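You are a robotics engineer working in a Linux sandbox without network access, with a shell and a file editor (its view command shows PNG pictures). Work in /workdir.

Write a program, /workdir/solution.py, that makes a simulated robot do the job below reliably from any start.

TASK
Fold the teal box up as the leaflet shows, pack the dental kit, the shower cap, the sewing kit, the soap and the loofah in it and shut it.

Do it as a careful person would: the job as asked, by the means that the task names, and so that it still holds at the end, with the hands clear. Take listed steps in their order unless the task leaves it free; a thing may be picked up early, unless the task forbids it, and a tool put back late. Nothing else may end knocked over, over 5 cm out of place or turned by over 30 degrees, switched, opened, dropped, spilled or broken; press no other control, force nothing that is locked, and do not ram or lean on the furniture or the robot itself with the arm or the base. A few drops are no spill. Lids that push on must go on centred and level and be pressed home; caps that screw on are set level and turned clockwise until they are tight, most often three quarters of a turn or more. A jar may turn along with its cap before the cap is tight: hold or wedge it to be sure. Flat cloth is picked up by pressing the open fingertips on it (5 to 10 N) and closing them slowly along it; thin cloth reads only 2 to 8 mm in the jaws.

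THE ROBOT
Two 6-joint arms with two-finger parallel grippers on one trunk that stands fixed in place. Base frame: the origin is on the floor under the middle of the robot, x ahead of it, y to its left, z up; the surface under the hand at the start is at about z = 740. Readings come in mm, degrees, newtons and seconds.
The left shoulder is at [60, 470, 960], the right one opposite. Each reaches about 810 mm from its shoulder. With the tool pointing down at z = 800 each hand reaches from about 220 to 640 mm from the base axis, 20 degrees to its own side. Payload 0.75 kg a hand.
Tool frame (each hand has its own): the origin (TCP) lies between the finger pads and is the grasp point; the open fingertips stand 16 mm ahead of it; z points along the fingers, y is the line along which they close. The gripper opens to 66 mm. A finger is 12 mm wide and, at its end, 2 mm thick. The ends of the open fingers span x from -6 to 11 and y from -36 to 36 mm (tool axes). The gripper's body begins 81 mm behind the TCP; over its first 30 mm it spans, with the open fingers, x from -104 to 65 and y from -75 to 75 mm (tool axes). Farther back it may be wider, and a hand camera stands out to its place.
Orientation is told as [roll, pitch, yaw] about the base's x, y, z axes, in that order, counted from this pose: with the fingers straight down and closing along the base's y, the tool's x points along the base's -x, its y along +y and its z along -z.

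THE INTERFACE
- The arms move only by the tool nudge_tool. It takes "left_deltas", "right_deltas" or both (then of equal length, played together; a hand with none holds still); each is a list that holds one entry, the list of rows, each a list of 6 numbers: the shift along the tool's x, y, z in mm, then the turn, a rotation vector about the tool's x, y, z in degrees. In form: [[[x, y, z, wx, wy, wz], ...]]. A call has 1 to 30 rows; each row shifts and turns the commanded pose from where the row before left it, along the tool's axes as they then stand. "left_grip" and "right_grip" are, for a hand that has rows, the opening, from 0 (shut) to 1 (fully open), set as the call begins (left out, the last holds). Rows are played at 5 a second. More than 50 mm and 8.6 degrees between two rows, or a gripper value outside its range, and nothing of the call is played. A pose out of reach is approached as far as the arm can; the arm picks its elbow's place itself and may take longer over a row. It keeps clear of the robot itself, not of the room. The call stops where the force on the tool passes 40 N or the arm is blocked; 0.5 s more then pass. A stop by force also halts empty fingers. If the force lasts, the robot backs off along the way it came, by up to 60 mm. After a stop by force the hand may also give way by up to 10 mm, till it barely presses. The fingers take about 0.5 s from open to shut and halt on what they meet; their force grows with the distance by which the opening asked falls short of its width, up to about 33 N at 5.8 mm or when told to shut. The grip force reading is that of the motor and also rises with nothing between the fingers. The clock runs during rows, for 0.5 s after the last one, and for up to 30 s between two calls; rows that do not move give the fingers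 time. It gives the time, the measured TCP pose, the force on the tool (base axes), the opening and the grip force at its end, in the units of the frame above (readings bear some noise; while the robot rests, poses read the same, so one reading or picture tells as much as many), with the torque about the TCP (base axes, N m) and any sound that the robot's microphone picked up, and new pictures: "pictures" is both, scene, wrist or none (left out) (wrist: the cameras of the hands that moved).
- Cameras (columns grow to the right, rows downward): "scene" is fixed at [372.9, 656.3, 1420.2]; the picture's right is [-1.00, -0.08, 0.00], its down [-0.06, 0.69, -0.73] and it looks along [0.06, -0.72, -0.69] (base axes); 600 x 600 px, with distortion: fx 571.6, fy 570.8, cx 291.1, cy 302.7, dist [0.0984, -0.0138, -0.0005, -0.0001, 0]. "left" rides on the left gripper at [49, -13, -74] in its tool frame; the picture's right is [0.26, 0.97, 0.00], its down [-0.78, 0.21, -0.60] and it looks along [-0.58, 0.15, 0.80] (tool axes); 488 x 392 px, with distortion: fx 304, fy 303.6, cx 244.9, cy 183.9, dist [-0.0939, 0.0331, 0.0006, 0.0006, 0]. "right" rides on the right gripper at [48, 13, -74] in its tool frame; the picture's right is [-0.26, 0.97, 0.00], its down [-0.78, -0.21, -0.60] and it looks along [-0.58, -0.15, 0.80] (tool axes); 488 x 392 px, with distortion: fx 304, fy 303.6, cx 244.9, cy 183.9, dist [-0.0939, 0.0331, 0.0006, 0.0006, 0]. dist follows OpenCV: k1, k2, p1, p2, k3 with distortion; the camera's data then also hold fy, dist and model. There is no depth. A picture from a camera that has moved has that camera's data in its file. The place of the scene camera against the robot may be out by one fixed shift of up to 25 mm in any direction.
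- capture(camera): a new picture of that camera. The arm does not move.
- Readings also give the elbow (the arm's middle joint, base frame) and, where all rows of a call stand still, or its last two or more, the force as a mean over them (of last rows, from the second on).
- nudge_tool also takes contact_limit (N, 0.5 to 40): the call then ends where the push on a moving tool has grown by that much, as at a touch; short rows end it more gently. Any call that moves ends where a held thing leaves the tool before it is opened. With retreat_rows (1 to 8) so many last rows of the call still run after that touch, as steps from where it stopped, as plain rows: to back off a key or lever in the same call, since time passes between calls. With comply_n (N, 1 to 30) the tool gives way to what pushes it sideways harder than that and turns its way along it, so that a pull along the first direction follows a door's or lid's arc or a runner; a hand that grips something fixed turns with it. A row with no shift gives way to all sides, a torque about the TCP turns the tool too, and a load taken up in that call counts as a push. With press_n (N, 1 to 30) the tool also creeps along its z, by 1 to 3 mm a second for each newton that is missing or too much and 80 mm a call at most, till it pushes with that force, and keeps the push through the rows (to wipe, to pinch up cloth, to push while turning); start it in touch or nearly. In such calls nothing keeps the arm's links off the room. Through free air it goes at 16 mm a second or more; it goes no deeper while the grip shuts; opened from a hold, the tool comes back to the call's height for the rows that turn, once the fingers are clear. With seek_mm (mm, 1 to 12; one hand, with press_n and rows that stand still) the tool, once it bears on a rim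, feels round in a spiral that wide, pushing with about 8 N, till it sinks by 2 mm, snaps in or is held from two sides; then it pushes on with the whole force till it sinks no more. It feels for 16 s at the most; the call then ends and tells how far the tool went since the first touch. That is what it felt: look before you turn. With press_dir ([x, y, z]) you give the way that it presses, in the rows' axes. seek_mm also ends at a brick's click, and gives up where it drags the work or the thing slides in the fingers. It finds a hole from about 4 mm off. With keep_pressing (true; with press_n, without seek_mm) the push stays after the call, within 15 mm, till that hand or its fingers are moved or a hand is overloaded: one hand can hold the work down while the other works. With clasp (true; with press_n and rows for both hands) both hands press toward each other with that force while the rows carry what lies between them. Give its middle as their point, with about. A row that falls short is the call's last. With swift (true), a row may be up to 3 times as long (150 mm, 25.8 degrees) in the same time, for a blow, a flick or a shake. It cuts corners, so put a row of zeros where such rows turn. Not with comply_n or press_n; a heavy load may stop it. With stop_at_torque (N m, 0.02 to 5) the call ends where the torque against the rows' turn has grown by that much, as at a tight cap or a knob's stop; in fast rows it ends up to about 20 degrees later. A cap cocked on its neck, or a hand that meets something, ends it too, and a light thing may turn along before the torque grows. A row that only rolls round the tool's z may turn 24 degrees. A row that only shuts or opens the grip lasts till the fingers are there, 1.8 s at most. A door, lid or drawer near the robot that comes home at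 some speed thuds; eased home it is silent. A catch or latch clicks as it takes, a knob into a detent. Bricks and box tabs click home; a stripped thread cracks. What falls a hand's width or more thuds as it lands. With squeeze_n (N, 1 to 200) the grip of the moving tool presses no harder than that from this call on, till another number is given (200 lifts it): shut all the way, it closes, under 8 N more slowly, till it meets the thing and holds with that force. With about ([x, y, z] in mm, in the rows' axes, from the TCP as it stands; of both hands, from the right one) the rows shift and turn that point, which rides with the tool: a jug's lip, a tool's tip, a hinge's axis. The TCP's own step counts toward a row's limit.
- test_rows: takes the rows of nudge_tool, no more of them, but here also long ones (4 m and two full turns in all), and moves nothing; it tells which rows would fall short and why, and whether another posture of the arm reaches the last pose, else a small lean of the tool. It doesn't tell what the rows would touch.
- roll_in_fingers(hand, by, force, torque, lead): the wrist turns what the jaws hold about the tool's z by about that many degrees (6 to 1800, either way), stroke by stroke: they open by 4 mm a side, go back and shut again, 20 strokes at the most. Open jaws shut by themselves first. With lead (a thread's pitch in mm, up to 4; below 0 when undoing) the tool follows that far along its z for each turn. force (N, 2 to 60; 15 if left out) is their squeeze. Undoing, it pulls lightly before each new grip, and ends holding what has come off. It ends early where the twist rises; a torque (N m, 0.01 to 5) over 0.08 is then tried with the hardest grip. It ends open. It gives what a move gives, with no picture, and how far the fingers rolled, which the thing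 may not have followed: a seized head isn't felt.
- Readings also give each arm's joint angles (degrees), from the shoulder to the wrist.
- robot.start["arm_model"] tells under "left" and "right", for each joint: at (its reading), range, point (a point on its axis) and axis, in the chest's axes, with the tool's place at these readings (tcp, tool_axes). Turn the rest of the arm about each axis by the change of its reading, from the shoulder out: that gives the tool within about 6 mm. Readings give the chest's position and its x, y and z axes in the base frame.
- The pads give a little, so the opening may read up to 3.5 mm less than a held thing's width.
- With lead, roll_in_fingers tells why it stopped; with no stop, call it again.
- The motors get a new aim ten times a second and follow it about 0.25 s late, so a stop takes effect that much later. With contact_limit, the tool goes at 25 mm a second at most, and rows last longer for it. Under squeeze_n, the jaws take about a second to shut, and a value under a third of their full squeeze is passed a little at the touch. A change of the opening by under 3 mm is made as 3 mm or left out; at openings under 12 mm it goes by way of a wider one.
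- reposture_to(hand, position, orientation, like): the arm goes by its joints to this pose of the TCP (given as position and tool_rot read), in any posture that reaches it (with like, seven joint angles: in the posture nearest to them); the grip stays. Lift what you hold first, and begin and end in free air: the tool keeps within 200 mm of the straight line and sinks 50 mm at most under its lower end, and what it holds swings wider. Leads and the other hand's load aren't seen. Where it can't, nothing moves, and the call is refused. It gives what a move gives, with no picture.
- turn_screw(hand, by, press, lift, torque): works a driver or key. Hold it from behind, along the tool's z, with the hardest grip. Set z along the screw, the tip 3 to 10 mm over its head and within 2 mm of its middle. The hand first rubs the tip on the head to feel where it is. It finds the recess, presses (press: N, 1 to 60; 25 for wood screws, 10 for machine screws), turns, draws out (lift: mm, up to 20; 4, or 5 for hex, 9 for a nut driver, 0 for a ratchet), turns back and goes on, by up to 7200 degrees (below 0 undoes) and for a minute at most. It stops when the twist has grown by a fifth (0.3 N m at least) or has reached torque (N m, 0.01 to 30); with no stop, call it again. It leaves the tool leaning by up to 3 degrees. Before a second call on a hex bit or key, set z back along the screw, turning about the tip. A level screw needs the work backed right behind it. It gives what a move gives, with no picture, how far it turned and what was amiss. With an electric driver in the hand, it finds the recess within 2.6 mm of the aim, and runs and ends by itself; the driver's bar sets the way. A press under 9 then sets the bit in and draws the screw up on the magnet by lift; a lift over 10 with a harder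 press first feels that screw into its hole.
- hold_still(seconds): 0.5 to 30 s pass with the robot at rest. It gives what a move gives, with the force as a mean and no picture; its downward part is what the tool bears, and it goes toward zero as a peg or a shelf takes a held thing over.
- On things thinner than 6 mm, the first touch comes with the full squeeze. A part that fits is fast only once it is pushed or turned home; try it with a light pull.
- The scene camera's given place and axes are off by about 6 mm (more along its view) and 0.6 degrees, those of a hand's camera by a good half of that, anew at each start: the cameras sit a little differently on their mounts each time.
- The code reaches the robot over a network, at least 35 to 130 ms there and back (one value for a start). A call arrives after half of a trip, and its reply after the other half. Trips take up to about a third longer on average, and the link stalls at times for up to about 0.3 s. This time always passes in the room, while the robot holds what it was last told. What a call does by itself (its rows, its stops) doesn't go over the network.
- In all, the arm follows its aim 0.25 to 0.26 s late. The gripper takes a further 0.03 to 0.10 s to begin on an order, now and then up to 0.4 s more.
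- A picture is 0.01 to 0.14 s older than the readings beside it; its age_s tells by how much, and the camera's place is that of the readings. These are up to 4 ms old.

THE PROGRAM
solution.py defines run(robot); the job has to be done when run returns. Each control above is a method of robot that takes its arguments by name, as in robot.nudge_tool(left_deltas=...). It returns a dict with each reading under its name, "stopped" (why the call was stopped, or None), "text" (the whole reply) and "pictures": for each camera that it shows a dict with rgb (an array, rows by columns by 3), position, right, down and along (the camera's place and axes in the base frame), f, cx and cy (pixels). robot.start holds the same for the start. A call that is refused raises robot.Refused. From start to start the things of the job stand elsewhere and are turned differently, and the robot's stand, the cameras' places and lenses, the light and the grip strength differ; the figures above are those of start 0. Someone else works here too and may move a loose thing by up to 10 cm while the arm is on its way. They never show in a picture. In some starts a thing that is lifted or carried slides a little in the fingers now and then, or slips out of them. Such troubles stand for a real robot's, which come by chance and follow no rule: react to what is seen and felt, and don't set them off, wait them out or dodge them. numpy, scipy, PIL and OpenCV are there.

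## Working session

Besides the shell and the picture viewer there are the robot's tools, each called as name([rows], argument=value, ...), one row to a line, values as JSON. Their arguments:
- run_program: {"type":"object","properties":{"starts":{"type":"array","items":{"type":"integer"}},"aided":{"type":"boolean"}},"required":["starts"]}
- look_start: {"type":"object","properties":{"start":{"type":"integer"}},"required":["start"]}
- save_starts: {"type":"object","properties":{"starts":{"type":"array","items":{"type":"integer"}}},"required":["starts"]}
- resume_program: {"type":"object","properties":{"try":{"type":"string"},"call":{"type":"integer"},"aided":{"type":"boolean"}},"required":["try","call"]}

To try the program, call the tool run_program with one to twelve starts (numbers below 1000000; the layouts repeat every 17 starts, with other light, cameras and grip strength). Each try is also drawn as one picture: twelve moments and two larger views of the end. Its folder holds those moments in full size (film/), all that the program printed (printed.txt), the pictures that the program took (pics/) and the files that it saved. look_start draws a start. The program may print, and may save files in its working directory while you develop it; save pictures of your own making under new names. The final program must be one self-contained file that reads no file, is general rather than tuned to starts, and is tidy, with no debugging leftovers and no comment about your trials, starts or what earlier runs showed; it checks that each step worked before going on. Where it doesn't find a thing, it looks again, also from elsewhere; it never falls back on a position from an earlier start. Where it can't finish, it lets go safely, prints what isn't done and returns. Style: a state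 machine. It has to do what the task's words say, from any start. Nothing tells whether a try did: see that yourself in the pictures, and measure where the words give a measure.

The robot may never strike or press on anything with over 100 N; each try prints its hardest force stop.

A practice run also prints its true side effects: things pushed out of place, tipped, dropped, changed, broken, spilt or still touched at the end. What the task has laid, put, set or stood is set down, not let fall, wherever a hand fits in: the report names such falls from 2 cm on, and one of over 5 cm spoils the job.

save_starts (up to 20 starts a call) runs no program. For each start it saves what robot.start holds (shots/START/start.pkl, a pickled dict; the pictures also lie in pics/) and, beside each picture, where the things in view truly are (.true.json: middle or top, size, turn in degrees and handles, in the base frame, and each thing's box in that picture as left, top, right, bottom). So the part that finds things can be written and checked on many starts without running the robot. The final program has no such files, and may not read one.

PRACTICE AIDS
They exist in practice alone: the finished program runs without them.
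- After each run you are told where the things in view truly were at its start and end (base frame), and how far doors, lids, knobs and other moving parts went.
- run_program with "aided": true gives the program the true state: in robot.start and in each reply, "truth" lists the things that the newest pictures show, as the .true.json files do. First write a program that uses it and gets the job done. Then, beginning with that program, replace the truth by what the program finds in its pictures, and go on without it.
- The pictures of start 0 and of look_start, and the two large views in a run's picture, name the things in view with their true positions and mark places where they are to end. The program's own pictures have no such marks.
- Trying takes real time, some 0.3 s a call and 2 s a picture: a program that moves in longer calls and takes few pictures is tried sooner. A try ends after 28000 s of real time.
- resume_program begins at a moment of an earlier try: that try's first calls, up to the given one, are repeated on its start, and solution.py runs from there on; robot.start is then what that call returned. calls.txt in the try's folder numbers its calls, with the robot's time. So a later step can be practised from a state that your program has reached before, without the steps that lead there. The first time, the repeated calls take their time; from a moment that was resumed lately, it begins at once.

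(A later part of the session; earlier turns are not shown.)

View /workdir/v/a.png

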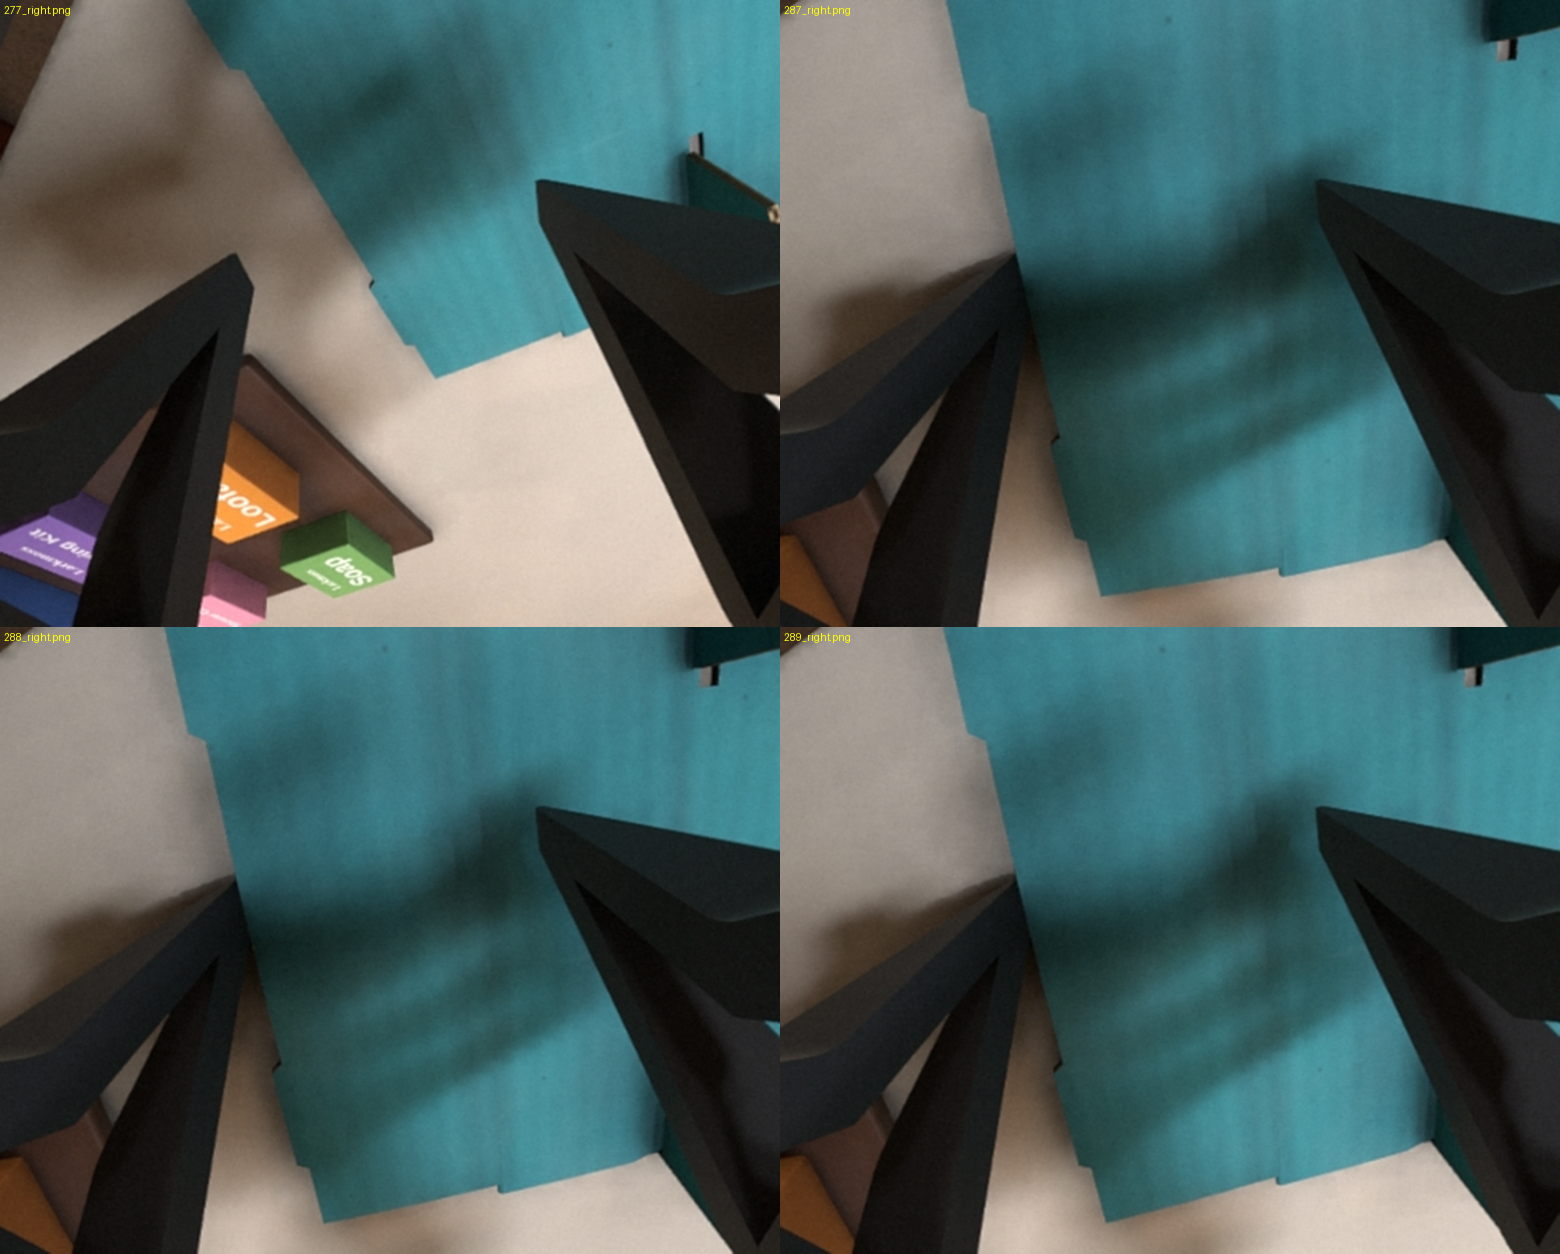

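```bash
cd /workdir && ls && cat cfg.json && wc -l src/*
```

```text
__pycache__
an1.py
an10.py
an11.py
an2.py
an3.py
an4.py
an5.py
an6.py
an7.py
an8.py
an9.py
bg.sh
brief.sh
build.sh
calls.sh
cfg.json
core.py
d1.txt
d2.txt
dev.py
dev_solution.py
devjob.py
dream.py
dream.txt
dreams
drift.py
drift2.py
dv.py
e1.py
e2.py
e3.py
e4.py
e5.py
e6.py
e7.py
ed.py
exp1.py
f1.py
f2.py
f3.py
fake.py
fc.sh
fing.py
flow.sh
fronts.py
good077.py
good080.py
good084.py
hold.py
its.py
its2.py
jl.py
l2.sh
last.sh
lay.py
layouts.pkl
leaflets.pkl
lib.py
mem.py
mont.py
moves.py
o1
o2
odd.py
ov.py
patch1.py
ph.py
pics
plan.pkl
prog.py
pur.py
pushes.pkl
pushes.py
rec.py
runs
sh.py
shots
shuts.py
sk.py
sk2.py
sk3.py
solution.py
src
src_077b
src_079
src_082
src_083
src_084
src_089
src_091
src_093
src_094
src_097
st.sh
start0
stats.py
stops.py
t1.py
t10.py
t10.txt
t11.py
t2.py
t3.py
t4.py
t5.py
t6.py
t7.py
t8.py
t9.py
top.py
tv.py
v
vb.py
vd.py
vi.py
world.py
{"troubles": 10, "folds": 0, "real": 3600, "resume": ["097_start120/job235"], "split": [253]}
   228 src/p1_geometry.py
   198 src/p2_shapes.py
   226 src/p3_vision.py
   255 src/p4_motion.py
   221 src/p5_strokes.py
   416 src/p6_plan.py
   136 src/p7_pack.py
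   784 src/p8_job.py
  2464 total
```

```bash
cd /workdir && cat src/p5*
```

```text
# ------------------------------------------------------------------ the folds
# A stroke is given in the frame of a crease: u across it and out, v along it, w up.

OUTER, INNER = (0, OPEN / 2, TIP), (0, -OPEN / 2 - 1, TIP)
ACROSS = rigid((0, 0, 0), [[0, 1, 0], [1, 0, 0], [0, 0, -1]])
ROLL = 16

# The hand goes through the poses while its point pushes with the force; then it does what the duty names.
Move = namedtuple('Move', 'poses force point grip mm rows duty')


def move(*poses, force=(0, 0, 0), point=OUTER, grip=None, mm=6, rows=1, duty=None):
    return Move(poses, np.array(force, float), np.array(point, float), grip, mm, rows, duty)


def pad(u, v, w, lean=0, roll=0, yaw=0, point=OUTER):
    """The tool pose that has this point of a finger at u, v, w, with the jaws across the crease."""
    return shift(u, v, w) @ rot('z', yaw) @ rot('x', roll) @ rot('y', lean) @ ACROSS @ shift(*-np.array(point, float))


def at_rest(angle):
    """The angle to which a crease springs back from this one."""
    return .585 * angle - 4.5


def corner(s):
    """The corner of the fingertip that has got under the card."""
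    return 6 * s, OPEN / 2, TIP - 12 * sind(ROLL)


def on_edge(u, w, lean, s):
    return pad(u, 12.5 * s, w, lean, -ROLL * s, 10 * s, corner(s))


def on_face(r, angle, s, lean=7):
    lean, roll = np.interp(angle, (105, 165), (lean, max(25, lean + 8))), np.interp(angle, (105, 165), (ROLL, 10))
    return pad(r * cosd(angle) + 1.5 * sind(angle), 6 * s, 1.5 + r * sind(angle) - 1.5 * cosd(angle), lean, -roll * s)


def get_under(length, s, push, lean=7):
    """One corner of a fingertip lifts the card's edge by friction, and the other walks in under it."""
    first, u, w = (-6 * s, OPEN / 2, TIP), length - push / 4, 12 * sind(ROLL)

    def at(u, w, roll, yaw=-10):
        return pad(u, 0, w, lean, roll * s, yaw * s, first)

    return [move(at(length + 12, 45, 3), grip=OPEN),
            move(at(length + 8, 12, 3), mm=9, duty='aim'),
            move(at(length + 7, 0, 3), mm=4),
            move(force=(0, 0, -6), point=first, rows=2, duty='feel'),
            move(at(length + 7, 2, 3), at(length + 1, -.5, 3), point=first, mm=2),
            move(at(u, 0, 3), force=(-push, 0, -4), point=first, mm=2, rows=3, duty='edge'),
            move(at(u, w / 2, -ROLL / 2), force=(-push, 0, -3), point=first, duty='stay low'),
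            move(at(u, w, -ROLL), force=(-push, 0, -3), point=first, duty='stay low'),
            move(at(u, w, -ROLL, 0), on_edge(u, w + 1, lean, s), force=(-push, 0, 0), point=corner(s), mm=25, duty='rise')]


def lift(length, start, s, push, lean):
    """Raises a panel by its edge from where it rests to 55 degrees."""
    def at(angle, out=0):
        return on_edge((length - 2) * cosd(angle) + 1.5 * sind(angle) + out, length * sind(angle), lean + min(8, angle / 1.5), s)

    first = np.degrees(5 / length)
    if start < first:
        moves = get_under(length, s, push, lean)
    else:
        below = max(min(start, 55) - 2 * first, first / 2)
        moves = [move(shift(z=55) @ at(below, 12), grip=OPEN), move(at(below, 12), mm=12)]
    angles = [a for a in (2 * first, 3.2 * first, 25, 35, 45, 55) if a > min(start, 54)]
    return moves + [move(*map(at, angles), force=(-.8 * push, 0, 0), point=corner(s), mm=length / 13)]


def bend(length, r, start, top, press, s, lean):
    """Folds a short panel over to the top angle, so that it springs back to about upright."""
    moves = lift(length, start, s, 10, lean)
    for angles, force in (((78,), (-5, 0, -1)), ((95, 115), (-6, 0, -3)), ((130, 145), (-4, 0, -6)), ((160, 176), (-1, 0, -press))):
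        if angles[0] < top:
            moves.append(move(*[on_face(r, min(a, top), s, lean) for a in angles], force=force))
    last = moves[-1]
    back = [on_face(r, a, s, lean) for a in (150, 125, 100, 80, 60) if at_rest(top) - 30 < a < top]
    return moves + [move(force=last.force, rows=10, duty='gauge'), move(*back, mm=10), move(shift(z=60) @ back[-1], mm=25)]


def twist_ear(start, turn, tilt):
    """Pinches an ear by its upper edge and twists it far round; u, v, w are those of its upright hinge."""
    def at(angle, w=38):
        return rot('z', angle * turn) @ pad(0, 40 * turn, w, roll=tilt * turn, point=MID)

    start = min(start + 15, 80) if start > 10 else -20
    return [move(at(start, 85), grip=60 if start < 60 else 36),
            move(at(start, 62), mm=9, duty='aim'),
            move(at(start), mm=9),
            move(grip=0, rows=3, duty='pinched'),
            move(*map(at, np.linspace(start, 168, 12)[1:]), mm=25),
            move(rows=8, duty='pinched'),
            move(*map(at, np.linspace(168, 90, 6)[1:]), mm=25),
            move(grip=30, rows=2),
            move(at(90, 95), mm=25)]


def raise_front(front, turn, s):
    """Breaks the double crease at the top of the front wall, then raises the wall."""
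    def at(u, w, lean):
        return pad(u, 6 * s, w, lean, -8 * s)

    u, w = 51 * cosd(front) + 57 * cosd(front + turn), 51 * sind(front) + 57 * sind(front + turn)
    arc = [on_edge(*k, s) for k in ((105, 13, 10), (102, 26, 8), (96, 40, 2), (88, 50, -6), (77, 53, -14), (66, 52, -18))]
    arc = rot('y', -np.clip(front - 12, 0, 15) * (turn < 45)) @ np.array(arc + [at(55, 47, -18), at(43, 39, -12), at(33, 32, 0)])
    if w > 16:
        tips = apply(arc[:6], [corner(s)])[:, 0]
        first = np.sum(atand(tips[1:, 2], tips[1:, 0]) < atand(w, u) - 3)
        start = shift(max(u - tips[first, 0], 0) + 16) @ arc[first]
        moves = [move(shift(z=60) @ start, grip=OPEN), move(start, mm=10)]
    else:
        first, moves = 0, get_under(107.7, s, 7)
    return moves + [move(*arc[first:3], force=(-7, 0, 0), point=corner(s), mm=5),
                    move(*arc[max(first, 3):6], force=(-7, 0, -2), point=corner(s), mm=5),
                    move(*arc[6:], force=(-6, 0, -2), mm=5),
                    move(force=(-5, 0, -2), rows=3),
                    move(at(50, 35, 6), at(74, 28, 12), at(68, 12, 20), mm=9),
                    move(at(58, 4, 22), force=(-5, 0, -1), mm=5),
                    move(at(56, 9, 22), at(53, 17, 22), force=(-7, 0, 3), mm=5),
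                    move(at(48, 29, 22), at(40, 39, 22), at(27, 49, 22), force=(-7, 0, -1.5), mm=5),
                    move(at(50, 40, 18), at(66, 28, 12), mm=12),
                    move(at(70, 110, 12), mm=25)]


def roll_over(front, roll):
    """One finger holds the front wall upright while the other rolls the inner wall over the ears and into the slots."""
    def outer(u, w, lean, opening):
        return pad(u, 0, w, lean, roll, point=(0, opening / 2, TIP))

    def under(angle):
        r = np.interp(angle, (20, 85), (46, 41))
        return outer(r * cosd(angle), 1.5 + r * sind(angle), np.interp(angle, (10, 85), (20, 42)), OPEN)

    def astride(opening, w, lean=0, u=1.5, force=(0, 0, 0), **options):
        return move(outer(u, w, lean, max(opening, 10)), grip=opening, force=force, point=MID, **options)

    start = np.clip(front - 12, 8, 50)
    clear = under(start) @ shift(y=9)
    return [move(clear @ shift(z=-85), grip=OPEN),
            move(clear @ shift(z=-55), mm=10, duty='aim'),
            move(clear, mm=12),
            move(*map(under, np.linspace(start, 85, 7)), force=(-5, 0, 0)),
            *[astride(opening, 42, 42, 3, (-5, 0, -1)) for opening in (59, 52, 45, 39)],
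            astride(39, 43, 24, 2, (-4, 0, -2)),
            astride(39, 37, 4, force=(-2, 0, -6)),
            astride(32, 30, force=(-2, 0, -8), rows=3),
            astride(32, 5, force=(-2, 0, -7), mm=4),
            astride(22, 5, force=(-1, 0, -4), rows=3),
            astride(13, 5, force=(0, 0, -3), rows=3),
            astride(0, 5, rows=3),
            move(outer(1.5, 5, 7, 10), outer(1.5, 5, -10, 10), point=MID, grip=0, rows=6, duty='click'),
            move(rows=2, duty='gripped'),
            move(grip=30, rows=2),
            move(outer(1.5, 20, 0, 10), outer(1.5, 80, 0, 10), mm=20)]


def press_home(v, roll):
    """Presses the top of the front wall down until its tabs click."""
    def at(w):
        return pad(-7, v, w + 2 * abs(sind(roll)), 0, roll, 90, MID)

    return ([move(at(85), grip=0), move(at(65), mm=7, duty='aim'), move(at(55), mm=4)] +
            [move(force=(0, 0, -n), point=MID, rows=4) for n in (12, 22)] + [move(at(65), mm=5), move(at(110), mm=25)])


def tip_up(start, lean, roll):
    """Bends the crease of the back wall, which is held flat, by pushing the tray over by its front wall."""
    def at(angle, out=0):
        return shift(*apply(rot('y', angle), (-175 - out, 0, 35))) @ pad(0, 0, 1.5, -np.interp(angle, (0, 90), (40, lean)), roll, point=MID)

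    def push(*angles, force=8, **options):
        return move(*map(at, angles), force=apply(rot('y', angles[-1]), (force, 0, 0)), point=MID, **options)

    moves = [move(shift(z=60) @ at(start, 16), grip=0), move(at(start, 16), mm=12, duty='aim'), move(at(start), mm=4), push(start, rows=3)]
    moves += [push(a - 10, a, mm=11) for a in (15, 35, 55, 75, 92) if a > start + 10]
    return moves + [push(93, rows=8), push(85, 75, 65, force=6, mm=14), push(55, 45, force=4, mm=12),
                    move(at(45, 12), mm=4), move(shift(z=50) @ at(45, 30), mm=25)]


def shut_lid(back, lid, flap, roll):
    """One finger draws the lid over; the other rises past the flap's edge and squeezes it in behind the front wall."""
    def on(back, lid, inset, lean=0, opening=OPEN):
        a = back + lid
        u = 51.1 * cosd(back) + (163.1 - inset) * cosd(a) + 1.5 * sind(a)
        w = 1.5 + 51.1 * sind(back) + (163.1 - inset) * sind(a) - 1.5 * cosd(a)
        return pad(u, 0, w, lean, roll, point=(0, opening / 2 + 1, TIP))

    def hook(back, lid):
        depth, lean = np.interp(back + lid, (1, 8), (0, 22)), np.interp(back + lid, (10, 30, 120, 142), (18, 0, 0, over_flap))
        return shift(z=-depth) @ on(back, lid, 0, lean) if back + lid < 90 else on(back, lid, 24, lean)

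    def tuck(angle, opening, force=(0, 0, 0), **options):
        angle = max(angle, back + lid)
        return move(on(87, angle - 87, 50, 149 - angle + .6 * (opening - 49), opening), grip=opening, force=force, point=MID, mm=4, **options)

    over_flap = 20 if lid < 10 and flap > 48 else 30
    swing = [(b, l) for b, l in ((25, 0), (42, 0), (55, 3), (65, 7), (75, 10), (85, 12), (90, 22), (90, 34), (90, 43), (90, 52)) if b + l > back + lid]
    if swing:
        start, out = hook(back, lid), np.interp(back + lid + flap, (45, 90, 150), (54, 24, 12))
        moves = [move(shift(out, 0, 80) @ start, grip=OPEN),
                 move(shift(out, 0, 22) @ start, shift(12) @ start, mm=15),
                 move(*[hook(*k) for k in swing], force=(-1, 0, -.5), mm=16)]
    else:
        moves = [move(shift(z=70) @ on(back, lid, 50), grip=OPEN), move(shift(z=25) @ on(back, lid, 50), mm=12)]
    if back + lid < 170:
        moves += [tuck(145, OPEN, np.multiply((1.5, 0, -1.5), bool(swing)), duty='aim'),
                  tuck(148, 58, (4, 0, -2.5), rows=4),
                  tuck(150, 49, (6, 0, -3.5), rows=4, duty='squeeze'),
                  tuck(154, 49, (6, 0, -3), rows=3, duty='squeeze'),
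                  tuck(159, 49, (6, 0, -3), rows=3),
                  tuck(169, 49, (6, 0, -2), duty='sunk'),
                  tuck(170, OPEN, (0, 0, -1))]
    return moves + [move(on(87, 85, 50, 0), force=(0, 0, -1.5), mm=4, rows=3, duty='release'),
                    move(on(87, 88, 51, 5), force=(0, 0, -1.5), mm=4, rows=3, duty='stay low'),
                    move(on(87, 92.5, 52, 7), force=(0, 0, -1.5), mm=3),
                    move(force=(0, 0, -1.5), rows=20),
                    move(shift(z=8) @ on(87, 93, 52, 7), mm=4),
                    move(shift(z=90) @ on(87, 93, 52, 7), mm=25)]
```

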